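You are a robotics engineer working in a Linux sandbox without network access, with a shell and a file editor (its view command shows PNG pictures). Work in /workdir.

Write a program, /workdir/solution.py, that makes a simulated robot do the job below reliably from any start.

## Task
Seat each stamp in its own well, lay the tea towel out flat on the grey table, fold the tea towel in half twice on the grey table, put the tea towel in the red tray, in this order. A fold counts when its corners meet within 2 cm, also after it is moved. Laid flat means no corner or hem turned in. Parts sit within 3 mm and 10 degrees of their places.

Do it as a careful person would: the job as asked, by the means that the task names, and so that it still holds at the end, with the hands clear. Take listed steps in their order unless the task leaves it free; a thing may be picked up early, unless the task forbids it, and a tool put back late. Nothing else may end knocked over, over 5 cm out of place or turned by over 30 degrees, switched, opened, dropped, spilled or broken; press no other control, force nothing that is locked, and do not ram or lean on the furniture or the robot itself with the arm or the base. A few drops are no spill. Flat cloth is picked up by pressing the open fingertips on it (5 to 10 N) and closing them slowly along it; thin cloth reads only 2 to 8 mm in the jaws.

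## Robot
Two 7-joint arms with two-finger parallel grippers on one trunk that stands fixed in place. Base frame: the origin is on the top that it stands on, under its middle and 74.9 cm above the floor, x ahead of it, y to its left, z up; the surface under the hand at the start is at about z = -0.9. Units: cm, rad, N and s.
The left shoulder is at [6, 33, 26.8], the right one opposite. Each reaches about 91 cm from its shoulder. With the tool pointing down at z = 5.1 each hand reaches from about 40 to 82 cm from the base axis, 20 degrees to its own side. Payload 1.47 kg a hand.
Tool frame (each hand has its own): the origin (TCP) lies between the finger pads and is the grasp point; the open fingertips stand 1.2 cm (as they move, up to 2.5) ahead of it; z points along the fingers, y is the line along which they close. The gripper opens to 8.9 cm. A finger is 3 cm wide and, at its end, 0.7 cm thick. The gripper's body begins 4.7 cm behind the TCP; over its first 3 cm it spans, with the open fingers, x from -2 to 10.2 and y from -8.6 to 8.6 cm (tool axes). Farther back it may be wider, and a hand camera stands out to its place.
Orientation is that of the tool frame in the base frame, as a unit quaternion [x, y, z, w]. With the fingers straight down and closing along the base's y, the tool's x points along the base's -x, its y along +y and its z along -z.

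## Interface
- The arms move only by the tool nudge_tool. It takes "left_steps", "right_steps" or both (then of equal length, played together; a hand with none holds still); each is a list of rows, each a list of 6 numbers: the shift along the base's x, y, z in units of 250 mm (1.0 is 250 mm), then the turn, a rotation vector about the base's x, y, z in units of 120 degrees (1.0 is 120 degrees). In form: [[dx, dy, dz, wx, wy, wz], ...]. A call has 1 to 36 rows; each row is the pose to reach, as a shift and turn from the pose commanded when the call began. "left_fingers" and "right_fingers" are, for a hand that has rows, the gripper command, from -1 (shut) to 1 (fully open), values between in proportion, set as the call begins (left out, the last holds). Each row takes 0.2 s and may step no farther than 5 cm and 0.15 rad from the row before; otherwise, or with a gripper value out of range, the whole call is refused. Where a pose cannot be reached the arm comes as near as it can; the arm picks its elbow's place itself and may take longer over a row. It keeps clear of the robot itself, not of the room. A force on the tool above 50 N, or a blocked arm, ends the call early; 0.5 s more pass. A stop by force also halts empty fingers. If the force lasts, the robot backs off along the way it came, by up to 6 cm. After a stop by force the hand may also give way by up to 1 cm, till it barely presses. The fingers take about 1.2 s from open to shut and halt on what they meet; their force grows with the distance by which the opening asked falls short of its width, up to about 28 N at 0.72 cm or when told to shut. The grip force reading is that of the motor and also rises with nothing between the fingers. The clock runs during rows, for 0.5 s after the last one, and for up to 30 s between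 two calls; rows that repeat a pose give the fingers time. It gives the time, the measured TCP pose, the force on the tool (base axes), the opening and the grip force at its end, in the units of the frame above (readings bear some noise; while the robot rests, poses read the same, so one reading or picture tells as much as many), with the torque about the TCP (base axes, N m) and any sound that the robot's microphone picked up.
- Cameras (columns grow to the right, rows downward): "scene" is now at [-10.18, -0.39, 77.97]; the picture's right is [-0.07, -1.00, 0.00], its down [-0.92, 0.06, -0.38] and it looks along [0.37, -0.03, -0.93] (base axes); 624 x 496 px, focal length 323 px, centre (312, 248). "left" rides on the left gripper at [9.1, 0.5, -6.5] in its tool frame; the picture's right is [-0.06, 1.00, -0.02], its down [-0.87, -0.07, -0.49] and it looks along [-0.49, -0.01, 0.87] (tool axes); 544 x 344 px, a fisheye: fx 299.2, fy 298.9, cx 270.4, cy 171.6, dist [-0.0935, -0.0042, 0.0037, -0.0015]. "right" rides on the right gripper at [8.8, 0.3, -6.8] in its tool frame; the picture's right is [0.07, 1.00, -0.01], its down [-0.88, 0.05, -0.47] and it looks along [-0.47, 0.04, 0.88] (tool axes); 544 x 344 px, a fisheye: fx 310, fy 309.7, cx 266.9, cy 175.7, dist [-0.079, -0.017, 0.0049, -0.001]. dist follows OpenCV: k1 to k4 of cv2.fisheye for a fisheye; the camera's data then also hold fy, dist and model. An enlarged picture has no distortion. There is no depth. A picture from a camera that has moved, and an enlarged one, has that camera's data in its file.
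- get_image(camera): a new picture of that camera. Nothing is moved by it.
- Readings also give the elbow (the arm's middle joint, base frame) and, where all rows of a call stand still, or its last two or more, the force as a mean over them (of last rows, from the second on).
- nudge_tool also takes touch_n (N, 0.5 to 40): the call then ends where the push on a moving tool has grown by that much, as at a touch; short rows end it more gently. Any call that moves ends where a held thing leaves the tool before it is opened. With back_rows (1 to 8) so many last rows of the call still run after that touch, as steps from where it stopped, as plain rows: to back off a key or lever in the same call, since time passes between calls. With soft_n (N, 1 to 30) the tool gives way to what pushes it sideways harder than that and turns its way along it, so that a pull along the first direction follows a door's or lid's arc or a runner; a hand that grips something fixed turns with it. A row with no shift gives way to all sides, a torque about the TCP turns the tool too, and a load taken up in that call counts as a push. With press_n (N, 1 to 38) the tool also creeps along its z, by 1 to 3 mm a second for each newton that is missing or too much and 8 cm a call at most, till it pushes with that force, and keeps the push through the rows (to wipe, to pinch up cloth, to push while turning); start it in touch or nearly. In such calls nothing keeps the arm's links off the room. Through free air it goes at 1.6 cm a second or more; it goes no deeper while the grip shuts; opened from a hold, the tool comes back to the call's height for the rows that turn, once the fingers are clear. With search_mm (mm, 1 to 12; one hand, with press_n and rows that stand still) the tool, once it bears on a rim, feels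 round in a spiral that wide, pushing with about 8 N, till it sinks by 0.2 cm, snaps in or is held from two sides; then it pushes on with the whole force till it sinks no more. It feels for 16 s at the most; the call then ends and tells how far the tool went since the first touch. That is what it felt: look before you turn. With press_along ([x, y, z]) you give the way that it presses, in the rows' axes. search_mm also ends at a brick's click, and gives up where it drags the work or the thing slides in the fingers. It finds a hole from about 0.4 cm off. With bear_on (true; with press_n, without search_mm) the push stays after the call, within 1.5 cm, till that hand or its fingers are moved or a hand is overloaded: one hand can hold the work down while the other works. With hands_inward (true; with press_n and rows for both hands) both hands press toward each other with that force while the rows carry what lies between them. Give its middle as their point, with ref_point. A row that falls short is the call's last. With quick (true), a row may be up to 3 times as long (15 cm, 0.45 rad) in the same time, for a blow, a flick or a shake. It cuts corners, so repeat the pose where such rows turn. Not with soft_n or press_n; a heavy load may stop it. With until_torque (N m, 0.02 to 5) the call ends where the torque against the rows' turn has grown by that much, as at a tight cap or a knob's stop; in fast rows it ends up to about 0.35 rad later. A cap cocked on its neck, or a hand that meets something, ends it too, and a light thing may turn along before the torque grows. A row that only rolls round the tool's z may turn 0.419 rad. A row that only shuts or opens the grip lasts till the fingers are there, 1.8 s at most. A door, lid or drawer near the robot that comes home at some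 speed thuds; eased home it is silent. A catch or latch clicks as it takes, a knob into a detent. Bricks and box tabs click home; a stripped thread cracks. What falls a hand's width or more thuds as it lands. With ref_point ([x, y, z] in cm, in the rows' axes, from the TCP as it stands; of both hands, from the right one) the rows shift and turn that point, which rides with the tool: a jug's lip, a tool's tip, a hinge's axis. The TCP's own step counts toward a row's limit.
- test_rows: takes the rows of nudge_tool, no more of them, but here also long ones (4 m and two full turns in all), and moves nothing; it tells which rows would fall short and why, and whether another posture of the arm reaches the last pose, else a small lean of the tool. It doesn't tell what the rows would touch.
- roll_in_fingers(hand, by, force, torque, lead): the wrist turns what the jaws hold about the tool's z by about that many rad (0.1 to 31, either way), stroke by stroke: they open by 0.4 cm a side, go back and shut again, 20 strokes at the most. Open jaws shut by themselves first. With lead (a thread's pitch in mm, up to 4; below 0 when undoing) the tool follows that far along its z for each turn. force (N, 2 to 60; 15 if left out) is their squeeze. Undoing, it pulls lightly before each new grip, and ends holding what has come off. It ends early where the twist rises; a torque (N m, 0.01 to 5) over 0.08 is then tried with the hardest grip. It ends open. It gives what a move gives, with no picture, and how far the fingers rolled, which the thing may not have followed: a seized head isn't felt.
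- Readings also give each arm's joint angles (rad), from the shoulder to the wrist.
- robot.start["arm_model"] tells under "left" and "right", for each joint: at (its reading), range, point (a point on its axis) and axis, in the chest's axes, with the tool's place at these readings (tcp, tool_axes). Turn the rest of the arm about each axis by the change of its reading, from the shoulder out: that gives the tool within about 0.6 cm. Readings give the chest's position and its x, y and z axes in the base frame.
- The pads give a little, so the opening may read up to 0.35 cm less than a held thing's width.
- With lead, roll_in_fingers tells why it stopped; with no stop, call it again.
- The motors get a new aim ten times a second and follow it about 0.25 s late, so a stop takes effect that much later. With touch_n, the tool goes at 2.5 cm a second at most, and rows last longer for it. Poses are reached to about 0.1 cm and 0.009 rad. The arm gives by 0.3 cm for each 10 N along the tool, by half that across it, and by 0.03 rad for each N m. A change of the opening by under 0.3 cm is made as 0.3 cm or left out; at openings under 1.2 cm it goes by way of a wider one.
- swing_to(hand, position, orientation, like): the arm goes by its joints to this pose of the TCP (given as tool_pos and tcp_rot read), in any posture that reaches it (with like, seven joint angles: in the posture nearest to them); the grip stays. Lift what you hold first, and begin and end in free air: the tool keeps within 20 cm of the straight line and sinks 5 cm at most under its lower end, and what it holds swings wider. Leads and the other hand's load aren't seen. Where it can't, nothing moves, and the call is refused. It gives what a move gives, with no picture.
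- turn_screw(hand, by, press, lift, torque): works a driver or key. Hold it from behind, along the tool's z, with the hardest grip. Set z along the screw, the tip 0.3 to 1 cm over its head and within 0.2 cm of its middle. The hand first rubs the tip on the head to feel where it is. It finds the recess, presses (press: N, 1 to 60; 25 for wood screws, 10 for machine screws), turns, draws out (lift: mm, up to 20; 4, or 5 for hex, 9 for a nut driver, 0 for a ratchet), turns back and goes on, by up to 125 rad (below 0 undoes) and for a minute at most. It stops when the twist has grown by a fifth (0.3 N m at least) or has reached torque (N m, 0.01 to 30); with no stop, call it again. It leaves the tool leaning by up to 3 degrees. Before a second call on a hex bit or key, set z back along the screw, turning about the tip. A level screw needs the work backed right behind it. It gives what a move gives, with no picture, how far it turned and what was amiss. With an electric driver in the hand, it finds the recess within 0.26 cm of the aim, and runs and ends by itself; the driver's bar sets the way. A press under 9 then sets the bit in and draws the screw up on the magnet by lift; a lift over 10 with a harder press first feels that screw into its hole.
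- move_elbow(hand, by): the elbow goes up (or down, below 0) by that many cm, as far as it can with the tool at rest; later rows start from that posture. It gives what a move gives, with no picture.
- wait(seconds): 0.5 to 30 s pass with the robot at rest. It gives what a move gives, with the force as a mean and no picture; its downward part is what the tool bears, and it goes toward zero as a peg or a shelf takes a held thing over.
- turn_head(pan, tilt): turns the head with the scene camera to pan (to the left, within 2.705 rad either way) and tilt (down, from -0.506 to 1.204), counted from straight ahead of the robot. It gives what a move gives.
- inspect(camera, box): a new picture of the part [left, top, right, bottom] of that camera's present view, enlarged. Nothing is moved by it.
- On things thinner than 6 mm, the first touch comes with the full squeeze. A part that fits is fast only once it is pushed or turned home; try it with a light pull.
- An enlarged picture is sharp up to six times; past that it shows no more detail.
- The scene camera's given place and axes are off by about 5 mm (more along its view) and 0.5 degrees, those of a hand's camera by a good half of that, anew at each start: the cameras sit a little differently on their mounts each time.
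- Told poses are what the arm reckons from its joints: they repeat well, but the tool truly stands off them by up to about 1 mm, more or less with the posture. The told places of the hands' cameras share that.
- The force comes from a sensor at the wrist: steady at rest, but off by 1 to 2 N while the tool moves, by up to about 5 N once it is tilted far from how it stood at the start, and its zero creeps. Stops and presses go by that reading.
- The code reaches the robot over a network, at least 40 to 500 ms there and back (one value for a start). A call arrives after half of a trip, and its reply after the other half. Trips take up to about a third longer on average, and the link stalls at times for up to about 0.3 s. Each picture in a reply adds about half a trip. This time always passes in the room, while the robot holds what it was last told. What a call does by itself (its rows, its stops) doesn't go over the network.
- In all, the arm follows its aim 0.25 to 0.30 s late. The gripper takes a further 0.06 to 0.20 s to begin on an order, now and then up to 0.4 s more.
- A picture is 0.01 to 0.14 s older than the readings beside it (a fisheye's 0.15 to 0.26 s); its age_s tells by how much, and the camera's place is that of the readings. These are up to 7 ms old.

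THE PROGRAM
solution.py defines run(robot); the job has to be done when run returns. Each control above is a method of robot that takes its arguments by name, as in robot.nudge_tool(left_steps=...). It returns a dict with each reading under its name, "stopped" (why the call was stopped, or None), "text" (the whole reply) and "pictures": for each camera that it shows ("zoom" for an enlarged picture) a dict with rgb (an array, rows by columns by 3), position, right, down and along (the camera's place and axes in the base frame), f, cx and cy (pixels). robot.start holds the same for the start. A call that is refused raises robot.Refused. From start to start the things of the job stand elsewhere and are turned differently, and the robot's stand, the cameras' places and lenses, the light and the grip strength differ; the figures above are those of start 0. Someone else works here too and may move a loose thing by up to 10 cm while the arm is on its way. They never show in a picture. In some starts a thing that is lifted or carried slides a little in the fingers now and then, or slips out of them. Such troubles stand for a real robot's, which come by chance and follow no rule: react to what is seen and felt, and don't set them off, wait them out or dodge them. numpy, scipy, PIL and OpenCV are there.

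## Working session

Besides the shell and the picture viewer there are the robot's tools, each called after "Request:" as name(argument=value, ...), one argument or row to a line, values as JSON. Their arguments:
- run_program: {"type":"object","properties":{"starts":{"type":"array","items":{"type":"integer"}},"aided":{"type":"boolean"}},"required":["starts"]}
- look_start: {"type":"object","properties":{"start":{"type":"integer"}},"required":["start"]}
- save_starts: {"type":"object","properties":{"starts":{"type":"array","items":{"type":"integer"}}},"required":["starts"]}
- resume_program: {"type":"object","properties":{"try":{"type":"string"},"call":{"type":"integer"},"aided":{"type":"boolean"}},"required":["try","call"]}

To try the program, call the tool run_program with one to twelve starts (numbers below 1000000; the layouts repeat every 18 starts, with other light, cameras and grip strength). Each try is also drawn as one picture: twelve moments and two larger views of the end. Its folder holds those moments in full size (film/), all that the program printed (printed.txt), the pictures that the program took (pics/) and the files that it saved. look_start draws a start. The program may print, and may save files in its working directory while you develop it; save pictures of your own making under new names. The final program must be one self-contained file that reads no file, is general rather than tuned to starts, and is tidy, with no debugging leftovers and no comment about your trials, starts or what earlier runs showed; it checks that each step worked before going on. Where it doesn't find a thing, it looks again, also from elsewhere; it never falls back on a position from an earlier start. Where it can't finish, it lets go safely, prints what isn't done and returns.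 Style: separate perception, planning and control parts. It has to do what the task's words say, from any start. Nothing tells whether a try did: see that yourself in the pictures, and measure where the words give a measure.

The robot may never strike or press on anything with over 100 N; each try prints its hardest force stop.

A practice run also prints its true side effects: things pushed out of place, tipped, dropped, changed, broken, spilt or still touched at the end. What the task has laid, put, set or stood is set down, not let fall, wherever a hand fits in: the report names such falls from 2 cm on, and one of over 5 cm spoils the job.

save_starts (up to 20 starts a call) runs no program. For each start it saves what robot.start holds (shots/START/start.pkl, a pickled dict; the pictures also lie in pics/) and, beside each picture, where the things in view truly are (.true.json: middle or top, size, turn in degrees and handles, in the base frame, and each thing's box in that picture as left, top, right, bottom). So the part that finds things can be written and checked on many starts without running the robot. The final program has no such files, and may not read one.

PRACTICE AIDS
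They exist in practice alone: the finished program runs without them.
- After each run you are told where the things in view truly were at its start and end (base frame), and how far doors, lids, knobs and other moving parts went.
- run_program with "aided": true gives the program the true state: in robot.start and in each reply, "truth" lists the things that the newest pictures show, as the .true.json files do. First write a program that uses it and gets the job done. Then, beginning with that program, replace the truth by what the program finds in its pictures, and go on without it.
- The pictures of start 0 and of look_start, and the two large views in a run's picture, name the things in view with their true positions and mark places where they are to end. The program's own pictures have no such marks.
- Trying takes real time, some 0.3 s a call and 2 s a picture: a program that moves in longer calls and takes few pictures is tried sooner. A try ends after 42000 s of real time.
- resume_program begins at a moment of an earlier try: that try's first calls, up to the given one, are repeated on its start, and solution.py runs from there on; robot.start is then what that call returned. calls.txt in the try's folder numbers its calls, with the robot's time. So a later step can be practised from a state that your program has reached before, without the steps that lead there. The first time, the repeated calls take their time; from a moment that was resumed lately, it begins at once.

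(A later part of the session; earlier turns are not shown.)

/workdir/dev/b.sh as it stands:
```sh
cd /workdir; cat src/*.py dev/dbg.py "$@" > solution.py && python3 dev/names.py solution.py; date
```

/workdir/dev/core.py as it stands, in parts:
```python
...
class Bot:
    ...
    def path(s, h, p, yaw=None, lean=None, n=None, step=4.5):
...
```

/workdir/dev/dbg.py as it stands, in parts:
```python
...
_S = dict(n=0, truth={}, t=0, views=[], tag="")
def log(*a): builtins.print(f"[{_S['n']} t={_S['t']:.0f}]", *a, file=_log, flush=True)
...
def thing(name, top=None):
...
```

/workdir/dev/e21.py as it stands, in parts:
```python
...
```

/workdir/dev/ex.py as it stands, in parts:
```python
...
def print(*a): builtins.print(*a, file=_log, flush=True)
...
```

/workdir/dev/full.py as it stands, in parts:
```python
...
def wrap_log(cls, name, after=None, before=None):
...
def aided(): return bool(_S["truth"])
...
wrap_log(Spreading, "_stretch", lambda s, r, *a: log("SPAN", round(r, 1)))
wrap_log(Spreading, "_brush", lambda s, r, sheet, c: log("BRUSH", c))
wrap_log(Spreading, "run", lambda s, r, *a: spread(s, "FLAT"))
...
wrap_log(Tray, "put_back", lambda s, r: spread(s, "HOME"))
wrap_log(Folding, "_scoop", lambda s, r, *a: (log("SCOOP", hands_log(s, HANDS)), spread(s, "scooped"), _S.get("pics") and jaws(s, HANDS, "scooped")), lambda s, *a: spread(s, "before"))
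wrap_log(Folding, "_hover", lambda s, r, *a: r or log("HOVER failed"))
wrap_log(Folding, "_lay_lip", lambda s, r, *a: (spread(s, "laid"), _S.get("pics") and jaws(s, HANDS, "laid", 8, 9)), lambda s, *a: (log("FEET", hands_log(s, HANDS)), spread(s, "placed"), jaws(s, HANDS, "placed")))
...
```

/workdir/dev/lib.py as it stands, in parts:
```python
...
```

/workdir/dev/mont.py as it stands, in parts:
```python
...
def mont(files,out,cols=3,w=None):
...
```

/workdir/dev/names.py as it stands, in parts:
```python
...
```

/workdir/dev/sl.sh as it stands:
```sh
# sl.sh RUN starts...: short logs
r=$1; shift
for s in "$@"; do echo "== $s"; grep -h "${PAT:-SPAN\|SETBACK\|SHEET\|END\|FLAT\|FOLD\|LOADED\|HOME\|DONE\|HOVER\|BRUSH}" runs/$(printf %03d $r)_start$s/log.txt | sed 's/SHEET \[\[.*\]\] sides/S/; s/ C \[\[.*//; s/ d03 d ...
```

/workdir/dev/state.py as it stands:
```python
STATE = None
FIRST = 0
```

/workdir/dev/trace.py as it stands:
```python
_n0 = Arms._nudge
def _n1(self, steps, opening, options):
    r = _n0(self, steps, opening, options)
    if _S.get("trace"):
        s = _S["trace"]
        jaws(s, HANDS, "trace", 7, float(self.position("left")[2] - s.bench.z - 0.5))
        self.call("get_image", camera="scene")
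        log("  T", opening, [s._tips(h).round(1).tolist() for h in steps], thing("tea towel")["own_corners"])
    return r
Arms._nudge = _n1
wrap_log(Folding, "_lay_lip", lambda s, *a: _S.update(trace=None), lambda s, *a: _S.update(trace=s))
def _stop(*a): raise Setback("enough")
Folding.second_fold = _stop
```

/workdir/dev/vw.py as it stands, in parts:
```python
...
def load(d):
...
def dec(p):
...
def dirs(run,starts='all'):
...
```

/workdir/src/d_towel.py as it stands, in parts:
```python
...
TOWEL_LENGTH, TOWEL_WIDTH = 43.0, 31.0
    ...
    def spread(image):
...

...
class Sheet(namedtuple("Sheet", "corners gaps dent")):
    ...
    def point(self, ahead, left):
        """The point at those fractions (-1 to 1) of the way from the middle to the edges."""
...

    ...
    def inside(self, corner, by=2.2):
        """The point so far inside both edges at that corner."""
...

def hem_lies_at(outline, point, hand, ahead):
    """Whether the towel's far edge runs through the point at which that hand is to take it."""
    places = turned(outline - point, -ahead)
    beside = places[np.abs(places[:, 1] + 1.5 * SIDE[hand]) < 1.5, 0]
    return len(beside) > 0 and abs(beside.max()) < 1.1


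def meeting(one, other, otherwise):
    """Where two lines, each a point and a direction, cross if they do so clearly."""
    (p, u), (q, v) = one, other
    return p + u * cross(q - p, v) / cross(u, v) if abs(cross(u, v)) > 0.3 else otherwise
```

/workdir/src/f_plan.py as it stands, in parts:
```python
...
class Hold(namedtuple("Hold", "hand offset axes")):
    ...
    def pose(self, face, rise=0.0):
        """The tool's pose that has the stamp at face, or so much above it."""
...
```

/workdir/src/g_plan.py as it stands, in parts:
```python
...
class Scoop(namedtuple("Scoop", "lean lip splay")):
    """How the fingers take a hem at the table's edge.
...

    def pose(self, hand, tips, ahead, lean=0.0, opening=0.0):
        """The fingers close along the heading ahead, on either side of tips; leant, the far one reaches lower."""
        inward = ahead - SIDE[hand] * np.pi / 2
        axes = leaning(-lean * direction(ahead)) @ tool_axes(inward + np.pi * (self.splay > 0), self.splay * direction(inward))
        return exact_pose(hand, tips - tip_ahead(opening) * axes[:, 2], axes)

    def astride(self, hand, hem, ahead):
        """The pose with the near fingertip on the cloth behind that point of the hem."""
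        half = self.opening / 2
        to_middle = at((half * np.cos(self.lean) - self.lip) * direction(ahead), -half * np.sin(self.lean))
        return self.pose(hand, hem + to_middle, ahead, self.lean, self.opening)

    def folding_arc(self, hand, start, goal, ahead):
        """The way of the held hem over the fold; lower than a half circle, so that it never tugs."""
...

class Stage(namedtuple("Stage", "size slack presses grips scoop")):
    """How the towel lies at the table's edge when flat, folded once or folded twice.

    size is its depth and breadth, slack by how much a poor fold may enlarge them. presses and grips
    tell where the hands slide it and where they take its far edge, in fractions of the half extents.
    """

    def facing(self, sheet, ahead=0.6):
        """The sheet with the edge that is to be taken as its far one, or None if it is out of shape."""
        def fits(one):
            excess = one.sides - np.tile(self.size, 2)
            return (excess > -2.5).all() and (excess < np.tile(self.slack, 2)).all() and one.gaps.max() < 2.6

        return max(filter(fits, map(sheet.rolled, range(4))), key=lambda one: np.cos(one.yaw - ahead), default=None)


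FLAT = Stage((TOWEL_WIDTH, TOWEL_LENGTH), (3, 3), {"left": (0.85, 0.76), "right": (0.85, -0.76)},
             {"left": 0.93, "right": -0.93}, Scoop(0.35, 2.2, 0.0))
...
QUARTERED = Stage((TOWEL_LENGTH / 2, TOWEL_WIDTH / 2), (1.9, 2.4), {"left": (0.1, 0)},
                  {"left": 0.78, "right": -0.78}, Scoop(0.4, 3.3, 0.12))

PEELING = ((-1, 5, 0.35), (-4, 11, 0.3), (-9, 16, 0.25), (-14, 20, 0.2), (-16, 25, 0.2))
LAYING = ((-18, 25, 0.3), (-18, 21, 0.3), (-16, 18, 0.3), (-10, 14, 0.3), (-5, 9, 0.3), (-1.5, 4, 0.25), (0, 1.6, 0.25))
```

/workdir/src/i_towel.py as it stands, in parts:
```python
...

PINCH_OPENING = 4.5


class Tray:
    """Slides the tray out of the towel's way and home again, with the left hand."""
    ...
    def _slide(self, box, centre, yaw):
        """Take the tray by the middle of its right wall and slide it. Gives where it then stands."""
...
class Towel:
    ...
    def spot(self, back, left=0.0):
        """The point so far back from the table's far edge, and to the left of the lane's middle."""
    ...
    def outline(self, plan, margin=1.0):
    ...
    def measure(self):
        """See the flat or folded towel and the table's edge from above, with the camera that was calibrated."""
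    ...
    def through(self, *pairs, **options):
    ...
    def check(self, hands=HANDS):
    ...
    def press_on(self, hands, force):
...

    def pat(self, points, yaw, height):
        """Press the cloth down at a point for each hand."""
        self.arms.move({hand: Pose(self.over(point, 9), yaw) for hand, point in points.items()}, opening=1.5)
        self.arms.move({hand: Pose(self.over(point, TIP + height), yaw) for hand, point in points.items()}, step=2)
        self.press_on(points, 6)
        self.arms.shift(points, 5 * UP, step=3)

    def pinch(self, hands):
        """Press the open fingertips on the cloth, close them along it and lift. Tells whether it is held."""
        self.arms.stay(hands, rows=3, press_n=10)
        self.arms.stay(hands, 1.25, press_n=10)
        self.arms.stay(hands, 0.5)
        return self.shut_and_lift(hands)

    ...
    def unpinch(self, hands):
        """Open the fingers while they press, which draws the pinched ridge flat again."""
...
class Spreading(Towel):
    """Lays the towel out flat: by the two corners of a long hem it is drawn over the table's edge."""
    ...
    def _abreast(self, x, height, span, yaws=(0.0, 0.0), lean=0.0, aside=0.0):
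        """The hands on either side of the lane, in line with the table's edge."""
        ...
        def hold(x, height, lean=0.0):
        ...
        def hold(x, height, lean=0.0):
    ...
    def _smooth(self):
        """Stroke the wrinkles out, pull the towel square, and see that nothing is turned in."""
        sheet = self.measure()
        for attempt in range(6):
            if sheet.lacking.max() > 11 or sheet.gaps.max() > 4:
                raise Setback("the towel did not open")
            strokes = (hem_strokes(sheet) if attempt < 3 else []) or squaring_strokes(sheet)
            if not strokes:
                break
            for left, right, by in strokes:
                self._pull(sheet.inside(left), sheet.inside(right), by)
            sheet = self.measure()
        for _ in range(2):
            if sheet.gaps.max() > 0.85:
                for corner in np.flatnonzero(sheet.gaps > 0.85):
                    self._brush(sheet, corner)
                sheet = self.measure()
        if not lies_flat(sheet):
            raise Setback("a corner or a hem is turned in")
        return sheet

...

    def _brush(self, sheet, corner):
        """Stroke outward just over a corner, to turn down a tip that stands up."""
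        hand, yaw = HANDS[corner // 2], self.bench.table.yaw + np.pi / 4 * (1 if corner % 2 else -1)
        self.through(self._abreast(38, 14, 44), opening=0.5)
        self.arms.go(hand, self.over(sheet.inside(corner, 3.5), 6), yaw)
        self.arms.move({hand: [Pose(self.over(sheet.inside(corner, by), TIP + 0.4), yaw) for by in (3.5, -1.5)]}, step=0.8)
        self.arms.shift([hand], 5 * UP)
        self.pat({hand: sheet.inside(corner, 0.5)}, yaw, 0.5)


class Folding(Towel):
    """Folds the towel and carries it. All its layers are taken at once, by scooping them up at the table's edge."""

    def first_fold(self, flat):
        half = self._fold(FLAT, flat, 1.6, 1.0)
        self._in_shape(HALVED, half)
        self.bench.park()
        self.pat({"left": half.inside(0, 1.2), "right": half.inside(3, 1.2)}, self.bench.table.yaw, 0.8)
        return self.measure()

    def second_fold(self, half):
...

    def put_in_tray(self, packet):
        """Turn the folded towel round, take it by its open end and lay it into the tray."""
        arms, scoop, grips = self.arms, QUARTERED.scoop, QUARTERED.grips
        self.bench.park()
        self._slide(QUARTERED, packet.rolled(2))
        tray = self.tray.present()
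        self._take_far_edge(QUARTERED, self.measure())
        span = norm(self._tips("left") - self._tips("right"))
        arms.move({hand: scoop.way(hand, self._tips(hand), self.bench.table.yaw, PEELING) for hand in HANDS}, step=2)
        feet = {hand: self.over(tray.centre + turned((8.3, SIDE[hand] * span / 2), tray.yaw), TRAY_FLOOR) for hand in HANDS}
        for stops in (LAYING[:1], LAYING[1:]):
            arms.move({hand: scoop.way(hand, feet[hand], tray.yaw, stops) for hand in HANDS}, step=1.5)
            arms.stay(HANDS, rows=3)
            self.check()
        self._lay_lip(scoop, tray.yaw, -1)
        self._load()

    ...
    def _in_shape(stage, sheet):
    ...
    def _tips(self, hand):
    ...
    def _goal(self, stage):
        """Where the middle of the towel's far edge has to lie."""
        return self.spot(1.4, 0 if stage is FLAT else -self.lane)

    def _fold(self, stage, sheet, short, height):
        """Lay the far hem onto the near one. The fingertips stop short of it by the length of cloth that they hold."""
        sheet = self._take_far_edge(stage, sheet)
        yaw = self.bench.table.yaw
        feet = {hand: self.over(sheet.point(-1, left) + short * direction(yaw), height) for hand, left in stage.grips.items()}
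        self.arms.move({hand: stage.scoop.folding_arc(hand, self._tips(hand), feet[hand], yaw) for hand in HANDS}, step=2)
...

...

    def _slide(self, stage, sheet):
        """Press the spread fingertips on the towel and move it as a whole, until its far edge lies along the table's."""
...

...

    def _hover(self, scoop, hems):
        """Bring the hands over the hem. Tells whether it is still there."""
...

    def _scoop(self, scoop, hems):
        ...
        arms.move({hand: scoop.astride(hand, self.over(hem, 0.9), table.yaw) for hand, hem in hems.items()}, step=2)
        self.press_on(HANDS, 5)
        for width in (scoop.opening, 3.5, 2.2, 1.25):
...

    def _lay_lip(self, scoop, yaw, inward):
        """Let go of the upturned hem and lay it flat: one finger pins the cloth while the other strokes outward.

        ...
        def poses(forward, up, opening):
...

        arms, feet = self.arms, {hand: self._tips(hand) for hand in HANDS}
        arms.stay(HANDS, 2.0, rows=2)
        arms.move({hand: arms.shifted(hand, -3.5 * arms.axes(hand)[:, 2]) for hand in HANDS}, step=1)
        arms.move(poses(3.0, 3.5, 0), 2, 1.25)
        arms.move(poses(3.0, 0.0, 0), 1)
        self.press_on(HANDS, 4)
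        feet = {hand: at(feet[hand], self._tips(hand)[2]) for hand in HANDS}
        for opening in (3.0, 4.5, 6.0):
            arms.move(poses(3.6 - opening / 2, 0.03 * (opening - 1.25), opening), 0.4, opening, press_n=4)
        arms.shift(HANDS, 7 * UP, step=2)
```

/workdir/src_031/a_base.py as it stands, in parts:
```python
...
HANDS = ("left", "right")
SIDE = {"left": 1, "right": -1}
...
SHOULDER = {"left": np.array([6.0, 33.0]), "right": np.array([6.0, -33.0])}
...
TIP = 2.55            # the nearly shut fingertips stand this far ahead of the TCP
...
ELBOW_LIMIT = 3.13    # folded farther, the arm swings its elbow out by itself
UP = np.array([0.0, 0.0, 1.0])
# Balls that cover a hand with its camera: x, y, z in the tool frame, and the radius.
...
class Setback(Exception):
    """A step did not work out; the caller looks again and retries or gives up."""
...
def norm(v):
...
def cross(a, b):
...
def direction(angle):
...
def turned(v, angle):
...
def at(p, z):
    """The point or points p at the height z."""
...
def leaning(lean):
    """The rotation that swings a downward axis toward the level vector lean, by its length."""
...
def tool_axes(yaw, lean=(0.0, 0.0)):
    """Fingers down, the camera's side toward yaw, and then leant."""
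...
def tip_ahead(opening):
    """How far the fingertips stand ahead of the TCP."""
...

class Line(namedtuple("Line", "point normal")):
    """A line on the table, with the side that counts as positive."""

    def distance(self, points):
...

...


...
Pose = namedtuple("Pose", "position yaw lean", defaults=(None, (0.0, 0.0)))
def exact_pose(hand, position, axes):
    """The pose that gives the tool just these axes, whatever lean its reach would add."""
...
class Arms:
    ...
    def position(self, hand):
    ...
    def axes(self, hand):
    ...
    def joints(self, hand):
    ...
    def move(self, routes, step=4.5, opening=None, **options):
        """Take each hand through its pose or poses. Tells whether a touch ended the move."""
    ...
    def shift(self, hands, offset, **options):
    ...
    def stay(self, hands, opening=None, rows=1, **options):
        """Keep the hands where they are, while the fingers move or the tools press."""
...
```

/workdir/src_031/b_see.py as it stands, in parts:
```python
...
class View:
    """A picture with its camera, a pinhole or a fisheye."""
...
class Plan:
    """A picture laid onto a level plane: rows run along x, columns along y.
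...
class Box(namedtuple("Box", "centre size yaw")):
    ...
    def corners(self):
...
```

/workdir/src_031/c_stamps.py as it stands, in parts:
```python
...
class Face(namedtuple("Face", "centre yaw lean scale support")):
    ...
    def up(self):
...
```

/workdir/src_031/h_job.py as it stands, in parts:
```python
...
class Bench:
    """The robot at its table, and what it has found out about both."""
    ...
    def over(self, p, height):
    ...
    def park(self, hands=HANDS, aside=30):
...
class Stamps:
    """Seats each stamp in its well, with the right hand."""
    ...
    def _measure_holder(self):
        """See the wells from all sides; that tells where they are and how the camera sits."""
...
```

```bash
cd /workdir; python3 dev/rel.py 34 all; grep -h "  T " runs/034_start2/log.txt; python3 dev/vw.py 34 all "trace" 8 200
```

```text
s2 #1 0.2 0.2 s (0.6 1.2 1.6)(0.5 -1.2 1.3) p (0.0 1.2 1.6)(-0.0 -1.2 1.4) l (1.8 0.9 1.0)(-1.8 0.7 0.5)
[63 t=533]   T 2.0 [[31.4, 25.2, 0.6], [35.1, -14.5, 0.7]] [[29.4, 26.3, -0.3], [34.5, -15.8, -0.2], [34.7, -15.0, 3.3], [31.4, 25.4, 3.3]]
[69 t=537]   T None [[31.4, 25.3, 4.1], [35.1, -14.5, 4.2]] [[29.2, 26.2, -0.3], [34.4, -15.8, -0.2], [32.9, -15.9, 0.2], [31.2, 25.1, 6.5]]
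[75 t=541]   T 1.25 [[34.3, 26.2, 4.1], [38.1, -14.8, 4.3]] [[29.2, 26.2, -0.3], [34.1, -15.4, -0.2], [32.4, -15.1, 0.3], [34.9, 25.9, 6.6]]
[81 t=545]   T None [[34.3, 26.2, 0.7], [38.1, -14.7, 0.6]] [[29.1, 26.2, -0.3], [34.1, -15.4, -0.2], [32.4, -15.1, 0.3], [34.8, 25.4, 2.9]]
[87 t=550]   T None [[34.2, 26.2, 0.2], [38.1, -14.7, 0.1]] [[29.0, 26.3, -0.3], [34.1, -15.4, -0.2], [32.4, -15.0, 0.6], [34.8, 25.3, 2.5]]
[93 t=554]   T None [[34.3, 26.2, -0.1], [38.2, -14.7, -0.1]] [[29.0, 26.3, -0.3], [34.1, -15.4, -0.2], [32.4, -15.0, 0.6], [34.9, 25.3, 2.2]]
[99 t=558]   T 3.0 [[33.3, 26.1, -0.1], [37.2, -14.9, -0.0]] [[29.1, 26.4, -0.3], [34.0, -15.4, -0.2], [32.2, -15.0, 0.4], [32.6, 26.9, 2.6]]
[105 t=561]   T 4.5 [[32.6, 26.1, -0.0], [36.5, -14.9, -0.0]] [[29.1, 26.5, -0.3], [34.1, -15.4, -0.2], [32.1, -14.9, -0.1], [30.9, 27.5, 0.5]]
[111 t=565]   T 6.0 [[31.9, 25.9, 0.0], [35.7, -15.0, 0.1]] [[29.2, 26.3, -0.3], [34.1, -15.4, -0.2], [32.1, -14.9, 0.1], [30.9, 27.5, 0.2]]
[117 t=570]   T None [[31.9, 25.9, 7.0], [35.7, -15.0, 7.0]] [[29.1, 26.3, -0.3], [33.9, -15.4, -0.2], [32.0, -14.9, 0.3], [30.8, 27.4, 0.7]]
20
```

View /workdir/out/m.png

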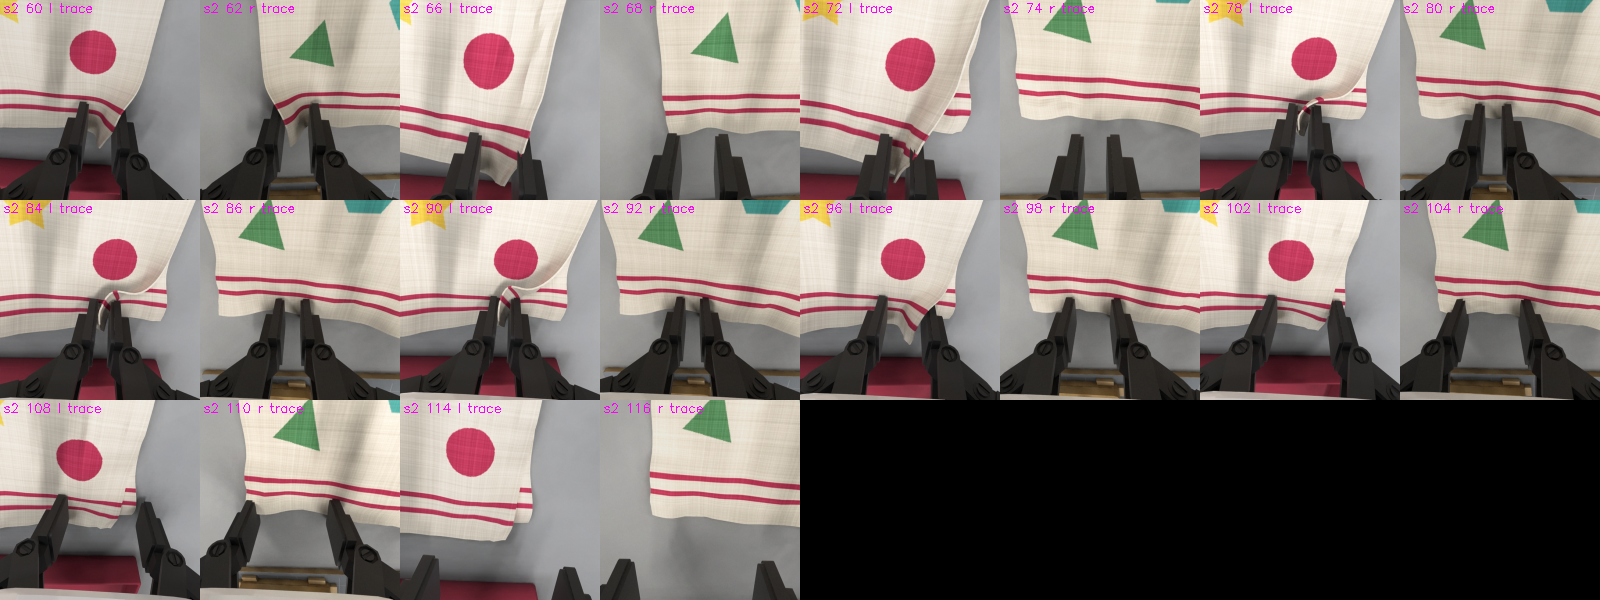

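```bash
cd /workdir; python3 dev/vw.py 34 all "^(55|60|62|66) " 4 400
```

```text
4
```

View /workdir/out/m.png

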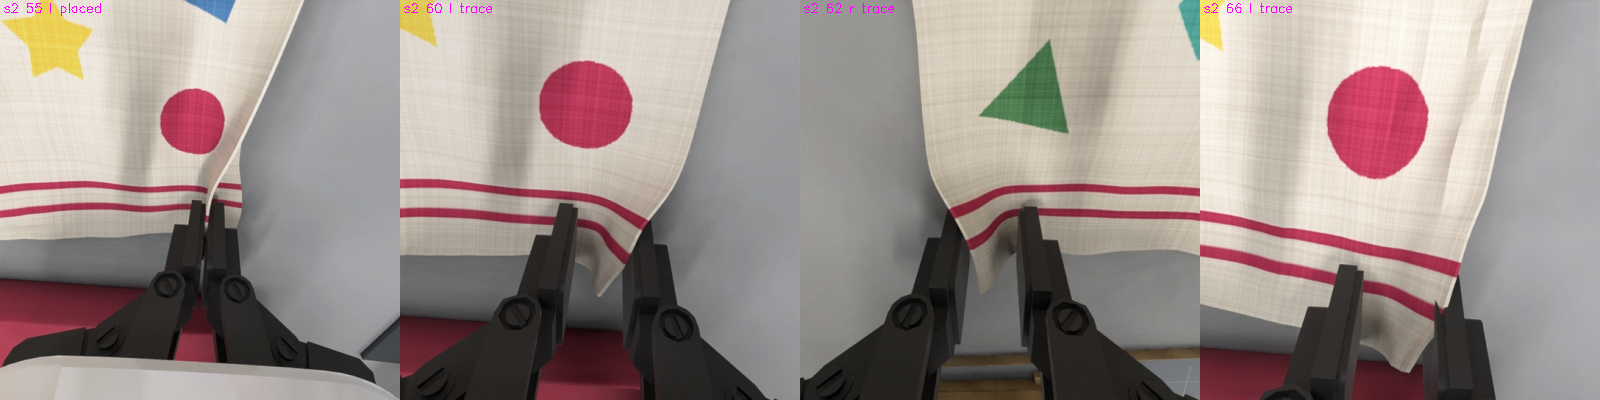

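```bash
cd /workdir && python3 - <<'E'
p='src/a_base.py'; s=open(p).read()
s=s.replace('''class Line(namedtuple''','''def arm_stretch(hand, tips, along):
    """How far the wrist is from the shoulder while the fingers point along that axis."""
    back = at(SHOULDER[hand], 26.8) - tips + (24.7 + TIP) * along
    return np.hypot(back @ along, norm(np.cross(back, along)) - 7.6)


class Line(namedtuple''')
open(p,'w').write(s)
E
cat > dev/e20.py <<'E'
def run(robot):
    b = Bench(robot); b.park(); a = b.arms; sc = QUARTERED.scoop
    for lean in (0.38, 0.42, 0.45, 0.48, 0.51, 0.54):
        T = {h: np.array([62.5, SIDE[h] * 6.2, 2.0]) for h in HANDS}
        P = {h: sc.pose(h, T[h], 0.0, lean) for h in HANDS}
        try: a.move(P, opening=1.5)
        except Setback as e: pass
        print(lean, [(float(norm(a.position(h) - P[h].position).round(2)), a.axes(h)[:, 2].round(3).tolist(), round(float(arm_stretch(h, T[h], a.axes(h)[:, 2])), 1), float(a.joints(h)[3])) for h in HANDS[:1]], round(a.readings["t"], 1))
E
sh dev/b.sh dev/e20.py
```

```text
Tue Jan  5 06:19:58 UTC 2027
```

Request:
run_program(
  starts=[0],
  aided=true,
)

```text
start 0: the program ran to its end; ended at 17 s after 11 calls; force stops 0; side effects: none; picture: runs/035_start0/film.png
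truly, at the start (base frame, cm): yellow star stamp middle [43.3, -37.0, 1.5], turned -107.0 degrees; green triangle stamp middle [55.4, -27.8, 0.9], turned 21.0 degrees; red round stamp middle [46.7, -48.6, 1.5], turned -44.0 degrees; blue square stamp middle [51.2, -38.5, 1.5], turned 173.0 degrees; teal hexagon stamp middle [43.4, -27.2, 1.2], turned -131.0 degrees; pink heart stamp middle [43.1, -43.0, 1.5], turned -142.0 degrees; tea towel middle [33.8, -5.0, 1.4], its own corners [[20.1, -6.8, -0.8], [34.8, -9.8, -0.8], [43.3, 0.2, -0.8], [29.3, -6.7, 5.5]], 21% lying open; grey table top [21.6, -2.6, -0.9], turned -93.0 degrees; red tray top [43.3, 22.5, -0.5], turned -76.0 degrees; grey project board middle [39.6, -37.8, -0.4], turned 75.0 degrees; wooden stamp holder middle [33.4, -36.2, 0.4], turned 75.0 degrees; red tray middle [43.3, 22.5, 0.6], turned 104.0 degrees
truly, at the end (base frame, cm): yellow star stamp middle [43.3, -37.0, 1.5], turned -107.0 degrees; green triangle stamp middle [55.4, -27.8, 0.9], turned 21.0 degrees; red round stamp middle [46.7, -48.6, 1.5], turned -44.0 degrees; blue square stamp middle [51.2, -38.5, 1.5], turned 173.0 degrees; teal hexagon stamp middle [43.4, -27.2, 1.2], turned -131.0 degrees; pink heart stamp middle [43.1, -43.0, 1.5], turned -142.0 degrees; tea towel middle [33.8, -5.0, 1.4], its own corners [[20.1, -6.8, -0.8], [34.8, -9.8, -0.8], [43.3, 0.2, -0.8], [29.3, -6.7, 5.5]], 21% lying open; grey table top [21.6, -2.6, -0.9], turned -93.0 degrees; red tray top [43.3, 22.5, -0.5], turned -76.0 degrees; red tray middle [43.3, 22.5, 0.6], turned 104.0 degrees; grey project board middle [39.6, -37.8, -0.4], turned 75.0 degrees; wooden stamp holder middle [33.4, -36.2, 0.4], turned 75.0 degrees
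0.38 [(0.1, [-0.372, -0.119, -0.921], 63.5, 0.813)] 11.1
0.42 [(0.03, [-0.41, -0.118, -0.904], 64.6, 0.607)] 12.2
0.45 [(0.08, [-0.422, -0.117, -0.899], 64.9, 0.391)] 13.8
0.48 [(0.23, [-0.424, -0.117, -0.898], 65.0, 0.36)] 14.8
0.51 [(0.29, [-0.424, -0.117, -0.898], 65.0, 0.314)] 15.9
0.54 [(0.36, [-0.424, -0.117, -0.898], 65.0, 0.316)] 16.9
```

```bash
cd /workdir; for s in 0 4 6 11; do echo == $s; grep -h "BRUSH\|SHEET\|FLAT\|SETBACK" runs/031_start$s/log.txt | sed 's/SHEET \[\[.*gaps/gaps/; s/ d03.*//' | awk '/FLAT/{print; exit} {print}' | cut -c1-70 | tr '\n' ';'; echo; done; cat dev/ov.py
```

```text
== 0
[314 t=586] gaps [1.17 0.93 0.22 1.98] dent 0.76;[325 t=605] gaps [1.09 0.42 0.1  1.65] dent 0.51;[333 t=622] BRUSH 0;[341 t=638] BRUSH 3;[345 t=645] gaps [0.92 0.47 0.11 1.48] dent 0.54;[353 t=661] BRUSH 0;[361 t=676] BRUSH 3;[365 t=684] gaps [1.06 0.39 0.11 1.37] dent 0.49;[365 t=684] SETBACK a corner or a hem is turned in ['work', 'run', '_s;[413 t=763] SETBACK stopped in row 2 (left hand): the held thing left ;[436 t=804] SETBACK no long hem was found ['work', 'run', '_take_long_;[524 t=950] gaps [1.37 1.91 0.09 0.84] dent 1.29;[534 t=967] gaps [0.69 0.96 0.22 0.54] dent 0.54;[544 t=986] gaps [0.43 0.85 0.08 0.38] dent 0.52;[554 t=1009] gaps [0.36 0.64 0.13 0.18] dent 0.53;[564 t=1027] gaps [0.16 0.06 0.11 0.24] dent 0.52;[565 t=1027] FLAT;
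== 4
[47 t=75] SETBACK the stamp has moved ['run', '_pick'];[331 t=634] gaps [0.63 0.66 0.38 1.14] dent 0.43;[342 t=656] gaps [0.42 0.65 0.29 0.96] dent 0.44;[352 t=678] gaps [0.35 0.62 0.29 1.14] dent 0.31;[360 t=697] BRUSH 3;[364 t=704] gaps [0.36 0.62 0.33 0.91] dent 0.37;[372 t=722] BRUSH 3;[376 t=730] gaps [0.35 0.57 0.3  0.77] dent 0.35;[377 t=730] FLAT;
== 6
[163 t=294] SETBACK the stamp has moved ['run', '_pick'];[276 t=502] gaps [0.46 0.16 0.75 1.41] dent 1.11;[287 t=524] gaps [0.45 0.06 0.65 1.21] dent 0.38;[297 t=544] gaps [0.26 0.19 0.28 0.99] dent 0.41;[305 t=562] BRUSH 3;[309 t=569] gaps [0.25 0.29 0.21 1.03] dent 0.44;[317 t=587] BRUSH 3;[321 t=595] gaps [0.24 0.24 0.16 1.03] dent 0.41;[322 t=595] FLAT;
== 11
[265 t=440] gaps [1.68 0.19 0.26 2.51] dent 0.37;[275 t=458] gaps [1.67 0.36 0.19 1.78] dent 0.6;[285 t=478] gaps [1.51 0.02 0.21 1.59] dent 0.53;[295 t=496] gaps [1.62 0.16 0.28 1.3 ] dent 0.22;[303 t=513] BRUSH 0;[311 t=527] BRUSH 3;[315 t=536] gaps [1.14 0.11 0.28 1.3 ] dent 0.18;[323 t=552] BRUSH 0;[331 t=567] BRUSH 3;[335 t=574] gaps [1.07 0.12 0.3  1.24] dent 0.23;[336 t=574] FLAT;
"""ov.py RUN starts regex cols width [pick]: like vw.py, with the true corners drawn"""
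import sys; sys.path.insert(0,'dev')
from lib import *
import vw
ims=[]
for d in vw.dirs(sys.argv[1],sys.argv[2]):
    V=[p for p in vw.load(d) if re.search(sys.argv[3],vw.key(p))]
    if len(sys.argv)>6:
        s=sys.argv[6]; V=V[slice(*[int(x) if x else None for x in s.split(':')])] if ':' in s else [V[int(i)] for i in s.split(',') if -len(V)<=int(i)<len(V)]
    for p in V:
        v=View(vw.dec(p)); im=v.rgb[...,::-1]; w=int(sys.argv[5]); k=w/im.shape[1]
        im=cv2.resize(im,(w,int(im.shape[0]*k)),interpolation=cv2.INTER_AREA)
        t=p['truth'].get('tea towel')
        if t:
            for i,q in enumerate(v.project(np.array(t['own_corners']))*k):
                if np.abs(q).max()<3000:
                    q=tuple(int(a) for a in q); cv2.circle(im,q,2,(0,0,0),-1); cv2.putText(im,str(i),(q[0]+3,q[1]-3),0,0.45,(0,0,0),1)
        cv2.putText(im,f"s{d.split('start')[1]} {p['n']} {p['cam'][0]} {p['tag']}",(3,12),0,0.42,(255,0,255),1);ims.append(im)
print(len(ims));mont(ims,'out/m.png',int(sys.argv[4]))
```

```bash
cd /workdir && cat > dev/cn.py <<'E'
"""cn.py RUN s:n,s:n [cols]: crops round the true corners 2,3 (or as given s:n:ij) of a view"""
import sys; sys.path.insert(0,'dev')
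from lib import *
import vw
ims=[]
for item in sys.argv[2].split(','):
    s,n,*c=item.split(':')
    p=[p for p in vw.load(vw.dirs(sys.argv[1],s)[0]) if p['n']==int(n)][0]
    v=View(vw.dec(p)); C=np.array(p['truth']['tea towel']['own_corners'])
    for i in map(int,c[0] if c else '32'):
        pl=Plan(v,at(C[i],C[:,2].min()),5,0.05,(0,0),False)
        im=np.ascontiguousarray(pl.rgb.astype(np.uint8)[::-1,::-1,::-1])
        cv2.circle(im,(100,100),2,(0,0,0),-1)
        cv2.putText(im,f"s{s} {n} c{i} z{C[i,2]-C[:,2].min():.1f}",(3,12),0,0.42,(255,0,255),1); ims.append(im)
mont(ims,'out/m.png',int(sys.argv[3]) if len(sys.argv)>3 else 8)
E
python3 dev/cn.py 31 0:314,0:365,4:331,4:376,6:276,6:321,11:265,11:335
```

```text
(no output)
```

View /workdir/out/m.png

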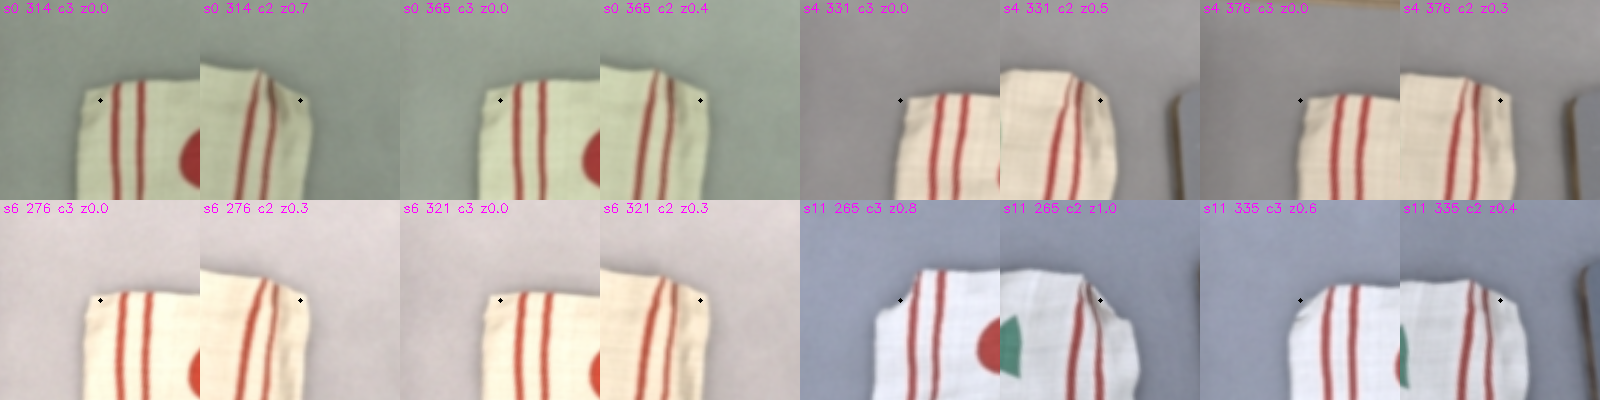

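```bash
cd /workdir && python3 - <<'E'
p='src/d_towel.py'; s=open(p).read()
a=s.index('def hem_lies_at'); b=s.index('def meeting')
s=s[:a]+'''def corner_near(outline, expected, normals):
    """The corner between the edges that face those two ways, or None if there is none near expected."""
    places, corner = (outline - expected) @ normals.T, np.zeros(2)
    for axis in (0, 1, 0, 1):
        edge = (np.abs(places[:, 1 - axis] - corner[1 - axis] + 1.5) < 0.8) & (np.abs(places[:, axis]) < 2.2)
        if edge.sum() < 4:
            return None
        corner[axis] = np.percentile(places[edge, axis], 60)
    return expected + corner @ normals


'''+s[b:]
open(p,'w').write(s)

p='src/g_plan.py'; s=open(p).read()
a=s.index('    def pose(self, hand, tips'); b=s.index('    def astride')
s=s[:a]+'''    def axes(self, hand, ahead, lean):
        """The fingers close along the heading ahead; leant, the far one reaches lower."""
        inward = ahead - SIDE[hand] * np.pi / 2
        return leaning(-lean * direction(ahead)) @ tool_axes(inward + np.pi * (self.splay > 0), self.splay * direction(inward))

    def pose(self, hand, tips, ahead, lean=0.0, opening=0.0):
        axes = self.axes(hand, ahead, lean)
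        return exact_pose(hand, tips - tip_ahead(opening) * axes[:, 2], axes)

    def within_reach(self, tips, ahead):
        """The same scoop, leaning no more than the arms' length allows at those points."""
        for lean in np.linspace(self.lean, 0.3, 25):
            if all(arm_stretch(hand, tips[hand], self.axes(hand, ahead, lean)[:, 2]) < LONGEST_STRETCH for hand in tips):
                break
        return self._replace(lean=lean)

'''+s[b:]
s=s.replace('"size slack presses grips scoop"','"size slack height presses scoop"').replace('''size is its depth and breadth, slack by how much a poor fold may enlarge them. presses and grips
    tell where the hands slide it and where they take its far edge, in fractions of the half extents.''','''size is its depth and breadth, slack by how much a poor fold may enlarge them, and height that of
    its top layer. presses tell where the hands slide it, in fractions of the half extents.''')
a=s.index('FLAT = Stage'); b=s.index('PEELING =')
s=s[:a]+'''FLAT = Stage((TOWEL_WIDTH, TOWEL_LENGTH), (3, 3), 0.3, {"left": (0.85, 0.76), "right": (0.85, -0.76)}, Scoop(0.45, 2.2, 0.0))
HALVED = Stage((TOWEL_LENGTH, TOWEL_WIDTH / 2), (2.6, 1.5), 0.6, {"left": (0.78, 0), "right": (-0.78, 0)}, Scoop(0.48, 2.4, 0.12))
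QUARTERED = Stage((TOWEL_LENGTH / 2, TOWEL_WIDTH / 2), (1.9, 2.4), 1.1, {"left": (0.1, 0)}, Scoop(0.52, 3.7, 0.12))

'''+s[b:]
open(p,'w').write(s)

p='src/a_base.py'; s=open(p).read()
s=s.replace("UP = np.array(","LONGEST_STRETCH = 64.2\nUP = np.array(",1)
open(p,'w').write(s)

p='src/i_towel.py'; s=open(p).read()
s=s.replace("PINCH_OPENING = 4.5\n","PINCH_OPENING = 4.5\nFINGER_WIDTH = 3.0\nEDGE_GAP = 1.4        # between the table's edge and a hem that is to be scooped up\n")
a=s.index('    def pat(self'); b=s.index('    def pinch(self'); s=s[:a]+s[b:]
a=s.index('    def _brush(self'); b=s.index('class Folding(')
s=s[:a]+'''    def _iron(self, sheet, corner):
        """Spread the pressing fingers over a corner, to flatten a ridge or a tip that stands up."""
        hand, yaw = HANDS[corner // 2], self.bench.table.yaw + np.pi / 4 * (1 if corner % 2 else -1)
        self.through(self._abreast(38, 14, 44), opening=1.25)
        self.arms.move({hand: [Pose(self.over(sheet.inside(corner, 1.7), z), yaw) for z in (7, 3.0)]}, step=3.5)
        self.unpinch([hand])
        self.arms.shift([hand], 6 * UP)


'''+s[b:]
s=s.replace("self._brush(sheet","self._iron(sheet")
a=s.index('    def first_fold'); b=s.index('    def put_in_tray')
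s=s[:a]+'''    def first_fold(self, flat):
        return self._crease(HALVED, FLAT.scoop, self._fold(FLAT, flat, 2.0))

    def second_fold(self, half):
        return self._crease(QUARTERED, HALVED.scoop, self._fold(HALVED, half, 2.5))

'''+s[b:]
s=s.replace("arms, scoop, grips = self.arms, QUARTERED.scoop, QUARTERED.grips","arms, scoop = self.arms, QUARTERED.scoop")
s=s.replace("self.spot(1.4, 0 if","self.spot(EDGE_GAP, 0 if")
a=s.index('    def _fold(self'); b=s.index('    def _slide(self, stage')
s=s[:a]+'''    def _fold(self, stage, sheet, short):
        """Lay the far hem onto the near one. The fingertips stop short of it by the length of cloth that they hold."""
        def swing(corners, part):
            aside = np.mean([turned(corners[hand] - starts[hand], -yaw)[1] for hand in HANDS])
            feet = {hand: starts[hand] + turned((turned(corners[hand] - starts[hand], -yaw)[0] + short, aside), yaw)
                    for hand in HANDS}
            self.arms.move({hand: scoop.folding_arc(hand, self.over(starts[hand], height), self.over(feet[hand], height), yaw)[part]
                            for hand in HANDS}, step=2)
            self.check()

        sheet, scoop = self._take_far_edge(stage, sheet)
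        yaw, height = self.bench.table.yaw, 0.5 + 1.7 * stage.height
        starts, near = {hand: self._tips(hand)[:2] for hand in HANDS}, dict(zip(HANDS, sheet.corners[1:3]))
        swing(near, slice(8))
        swing(self._corners_seen(stage, near, -1) or near, slice(8, None))
        self._lay_lip(scoop, yaw, 1)
        return self.measure()

    def _crease(self, stage, scoop, sheet):
        """Press both ends of the new fold flat."""
        self._in_shape(stage, sheet)
        self.bench.park()
        self.arms.move({hand: [scoop.pose(hand, self.over(sheet.inside(corner, 1.3), z), sheet.yaw) for z in (7, stage.height + 0.3)]
                        for hand, corner in zip(HANDS, (0, 3))}, 3, 1.25)
        self.press_on(HANDS, 6)
        self.arms.shift(HANDS, 6 * UP, step=3)
        return self._in_shape(stage, self.measure())

    def _take_far_edge(self, stage, sheet):
        """Bring the towel to the table's edge and scoop it up there. Gives where it then lies, and the scoop."""
        for _ in range(5):
            sheet, edge, yaw = self._in_shape(stage, sheet), self.bench.table.edge(1), self.bench.table.yaw
            far = dict(zip(HANDS, sheet.corners[[0, 3]]))
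            self.bench.park()
            if max(abs(edge.distance(far[hand]) - EDGE_GAP) for hand in HANDS) > 0.6 or norm(sheet.point(1, 0) - self._goal(stage)) > 3:
                self._slide(stage, sheet)
            else:
                scoop = stage.scoop.within_reach({hand: self.over(self._inset(hand, far[hand]) - EDGE_GAP * edge.normal, 0)
                                                  for hand in HANDS}, yaw)
                self._astride(scoop, far, 6)
                far = self._corners_seen(stage, far, 1)
                if far:
                    self._astride(scoop, far, stage.height + 0.2)
                    self._scoop(scoop)
                    drawn = edge.distance(sheet.point(1, 0)) + scoop.lip
                    return sheet._replace(corners=sheet.corners - drawn * edge.normal), scoop
            sheet = self.measure()
        raise Setback("the towel does not come to the table's edge")

    def _corners_seen(self, stage, expected, end):
        """The far (1) or near (-1) corners as the hands' cameras see them, or None if they are not where expected."""
        seen = {}
        with suppress(Setback):
            for hand in HANDS:
                plan = self.cameras.plan(hand, self.over(expected[hand], 0.7 * stage.height), 8, 0.06)
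                seen[hand] = corner_near(self.outline(plan, 0.2), expected[hand],
                                         turned(np.diag((end, SIDE[hand])), self.bench.table.yaw))
        return seen if all(seen.get(hand) is not None for hand in HANDS) else None

'''+s[b:]
a=s.index('    def _hover(self'); b=s.index('        self.press_on(HANDS, 5)')
s=s[:a]+'''    def _inset(self, hand, corner):
        return corner + turned((0, -SIDE[hand] * FINGER_WIDTH / 2), self.bench.table.yaw)

    def _astride(self, scoop, corners, height):
        self.arms.move({hand: scoop.astride(hand, self.over(self._inset(hand, corners[hand]), height), self.bench.table.yaw)
                        for hand in HANDS}, 3, scoop.opening)

    def _scoop(self, scoop):
        """The near finger draws the hem over the table's edge, and the far one turns it up between the pads."""
        arms, edge = self.arms, self.bench.table.edge(1)
'''+s[b:]
a=s.index('        arms, feet = self.arms, {hand: self._tips(hand) for hand in HANDS}')
s=s[:a]+'''        arms, feet = self.arms, {hand: self._tips(hand) for hand in HANDS}
        arms.stay(HANDS, 2.5)
        arms.move(poses(-1.2, 0.3, 6.5), 0.5, 6.5)
        arms.move(poses(-1.2, 4.5, 6.5), 1.5)
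        arms.move(poses(3.0, 4.5, 0), 2, 1.25)
        arms.move(poses(3.0, -0.2, 0), 1.5)
        self.press_on(HANDS, 4)
        feet = {hand: at(feet[hand], self._tips(hand)[2]) for hand in HANDS}
        for opening in (3.0, 4.5, 6.0):
            arms.move(poses(3.6 - opening / 2, 0.03 * (opening - 1.25), opening), 0.4, opening, press_n=4)
        arms.shift(HANDS, 7 * UP, step=2)
'''
open(p,'w').write(s)

p='dev/full.py'; s=open(p).read()
s=s.replace('"_brush"','"_iron"').replace('''wrap_log(Folding, "_hover", lambda s, r, *a: r or log("HOVER failed"))''','''def seen_log(s, r, stage, expected, end):
    yaw = s.bench.table.yaw
    if not r: return log("HOVER failed", end)
    C = np.array(thing("tea towel")["own_corners"])[:, :2] if aided() else np.zeros((0, 2))
    log("SEEN", end, [(turned(r[h] - expected[h], -yaw).round(1).tolist(), [turned(c - r[h], -yaw).round(1).tolist() for c in C if norm(c - r[h]) < 5]) for h in HANDS])
wrap_log(Folding, "_corners_seen", seen_log)''').replace('''lambda s, *a: spread(s, "before"))''','''lambda s, sc: log("LEAN", round(sc.lean, 2)))''')
open(p,'w').write(s)
E
cat > dev/e22.py <<'E'
# towel only: calibrate but leave the stamps
def _only(self):
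    if self.holder is None: self._measure_holder()
Stamps.run = _only
_sr = Spreading.run
def _sr2(self, k):
    if k >= ROUNDS or _S.get("flat"): raise RuntimeError("enough")
    r = _sr(self, k); _S["flat"] = True
    return r
Spreading.run = _sr2
Folding.take_from_tray = lambda s: None
ROUNDS = 2
E
sh dev/b.sh dev/full.py dev/state.py dev/e21.py
```

```text
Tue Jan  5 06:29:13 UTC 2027
```

```bash
cd /workdir && sed -i 's/tray.centre + turned((8.3, SIDE\[hand\] \* span \/ 2), tray.yaw)/tray.point(1, 0) + turned((-6.2, SIDE[hand] * span \/ 2), tray.yaw)/' src/i_towel.py && sh dev/b.sh dev/full.py dev/state.py dev/e21.py
```

```text
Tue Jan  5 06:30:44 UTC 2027
```

Request:
resume_program(
  try="031_start2",
  call=302,
  aided=true,
)

```text
start 2: the program ran to its end; ended at 818 s after 255 calls; force stops 0; side effects: gift tray was pushed out of place; picture: runs/036_start2/film.png
truly, at the start (base frame, cm): yellow star stamp middle [49.7, -34.0, 2.2], turned 21.0 degrees; green triangle stamp middle [58.6, -19.7, 1.9], turned 123.0 degrees; red round stamp middle [49.4, -40.4, 2.2], turned -21.0 degrees; blue square stamp middle [57.6, -31.6, 2.2], turned -57.0 degrees; teal hexagon stamp middle [51.3, -19.8, 1.9], turned -162.0 degrees; pink heart stamp middle [59.4, -39.6, 2.2], turned 71.0 degrees; tea towel middle [39.2, 2.0, 1.4], its own corners [[27.4, -6.5, -0.3], [43.1, -2.3, -0.3], [45.6, 11.1, -0.3], [32.5, 9.3, -0.1]], 27% lying open; grey table top [21.4, 0.0, -0.4], turned -84.0 degrees; red tray top [35.9, 33.0, 0.0], turned -75.0 degrees; wooden stamp holder middle [37.9, -35.3, 0.9], turned 105.0 degrees; grey project board middle [44.7, -33.5, 0.1], turned 105.0 degrees; red tray middle [35.9, 33.0, 1.0], turned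 105.0 degrees
truly, at the end (base frame, cm): yellow star stamp middle [36.5, -41.1, 2.8], turned 33.0 degrees; green triangle stamp middle [34.7, -36.1, 2.8], turned 104.0 degrees; red round stamp middle [33.8, -30.8, 2.8], turned -23.0 degrees; blue square stamp middle [41.9, -39.9, 2.8], turned -75.0 degrees; teal hexagon stamp middle [40.5, -34.6, 2.8], turned -135.0 degrees; pink heart stamp middle [39.2, -29.3, 2.8], turned 105.0 degrees; tea towel middle [41.7, 22.8, 0.7], its own corners [[52.8, 18.1, 1.3], [51.0, 19.7, 0.6], [51.3, 19.1, 0.5], [51.6, 19.1, 0.1]], 25% lying open; grey table top [21.4, 0.0, -0.4], turned -84.0 degrees; red tray top [41.2, 24.2, 0.0], turned -84.0 degrees; grey project board middle [44.7, -33.5, 0.1], turned 105.0 degrees; wooden stamp holder middle [37.9, -35.3, 0.9], turned 105.0 degrees; red tray middle [41.2, 24.2, 1.0], turned 96.0 degrees
```

```bash
cd /workdir; python3 dev/rel.py 36 all; PAT="SETBACK\|END\|FOLD\|LOADED\|HOVER\|SEEN\|STOP\|TRAY\|LEAN" sh dev/sl.sh 36 2; python3 dev/vw.py 36 all "_corners_seen|laid" 8 200
```

```text
s2 #1 0.2 0.2 s (0.7 1.0 1.5)(0.6 -0.9 1.5) p (-0.0 0.9 1.6)(-0.0 -0.8 1.7) l (-0.2 -0.2 1.4)(-0.7 0.2 0.4)
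s2 #2 0.28 0.25 s (0.9 1.5 2.1)(0.6 1.2 1.3) p (0.1 1.5 2.3)(0.1 1.1 1.4) l (-0.2 1.2 0.9)(0.1 0.7 0.1)(0.0 0.0 0.0) all 1.7
s2 #3 1.2 0.39 s (0.7 -1.5 1.9)(0.4 -0.1 0.8)(0.4 0.3 0.7)(0.3 -0.2 0.7) p (0.3 -1.5 1.9)(0.3 -0.1 0.8)(0.3 0.3 0.6)(0.2 -0.3 0.7) l (1.1 -1.1 1.2)(-0.5 0.7 0.5)(-0.3 0.0 0.4) all 2.5
== 2
[35] SEEN 1 [([-0.2, 0.3], [[-0.2, -0.3]]), ([-0.3, -0.1], [[-0.3, 0.6]])]
[36] LEAN 0.4
[54] SEEN -1 [([-0.5, 0.3], [[0.4, -0.9]]), ([0.6, 0.0], [[-0.0, 0.1]])]
[92] FOLD1 [1.5, 0.9, 42.2, 42.0] all 42.2 0.4
[111] SEEN 1 [([-0.4, -0.5], [[-0.1, 0.0], [-0.2, 0.1]]), ([0.2, -0.1], [])]
[112] LEAN 0.3
[130] SEEN -1 [([0.4, 0.6], [[0.5, -0.6], [0.6, 0.2]]), ([-0.0, 1.9], [])]
[168] FOLD2 [1.4, 0.7, 1.5, 1.4] all 1.7 0.2
[183] TRAY [40.0 45.5] [29.0 22.5] 6.3 None
[195] TRAY [40.9 24.0] [29.0 22.6] 6.5 None
[205] SEEN 1 [([-0.2, -0.6], []), ([0.3, -0.4], [[-1.5, 0.6], [-1.7, 1.7], [-1.7, 1.0], [-0.4, 0.6]])]
[206] LEAN 0.3
[249] LOADED [2.0, 0.7, 2.5, 0.5] all 2.5 0.2
[255] TRAY [41.1 24.0] [29.0 22.6] 6.6 (array([ 0.4, -0.7]), array([22.0, 16.0]))
[255] END
16
```

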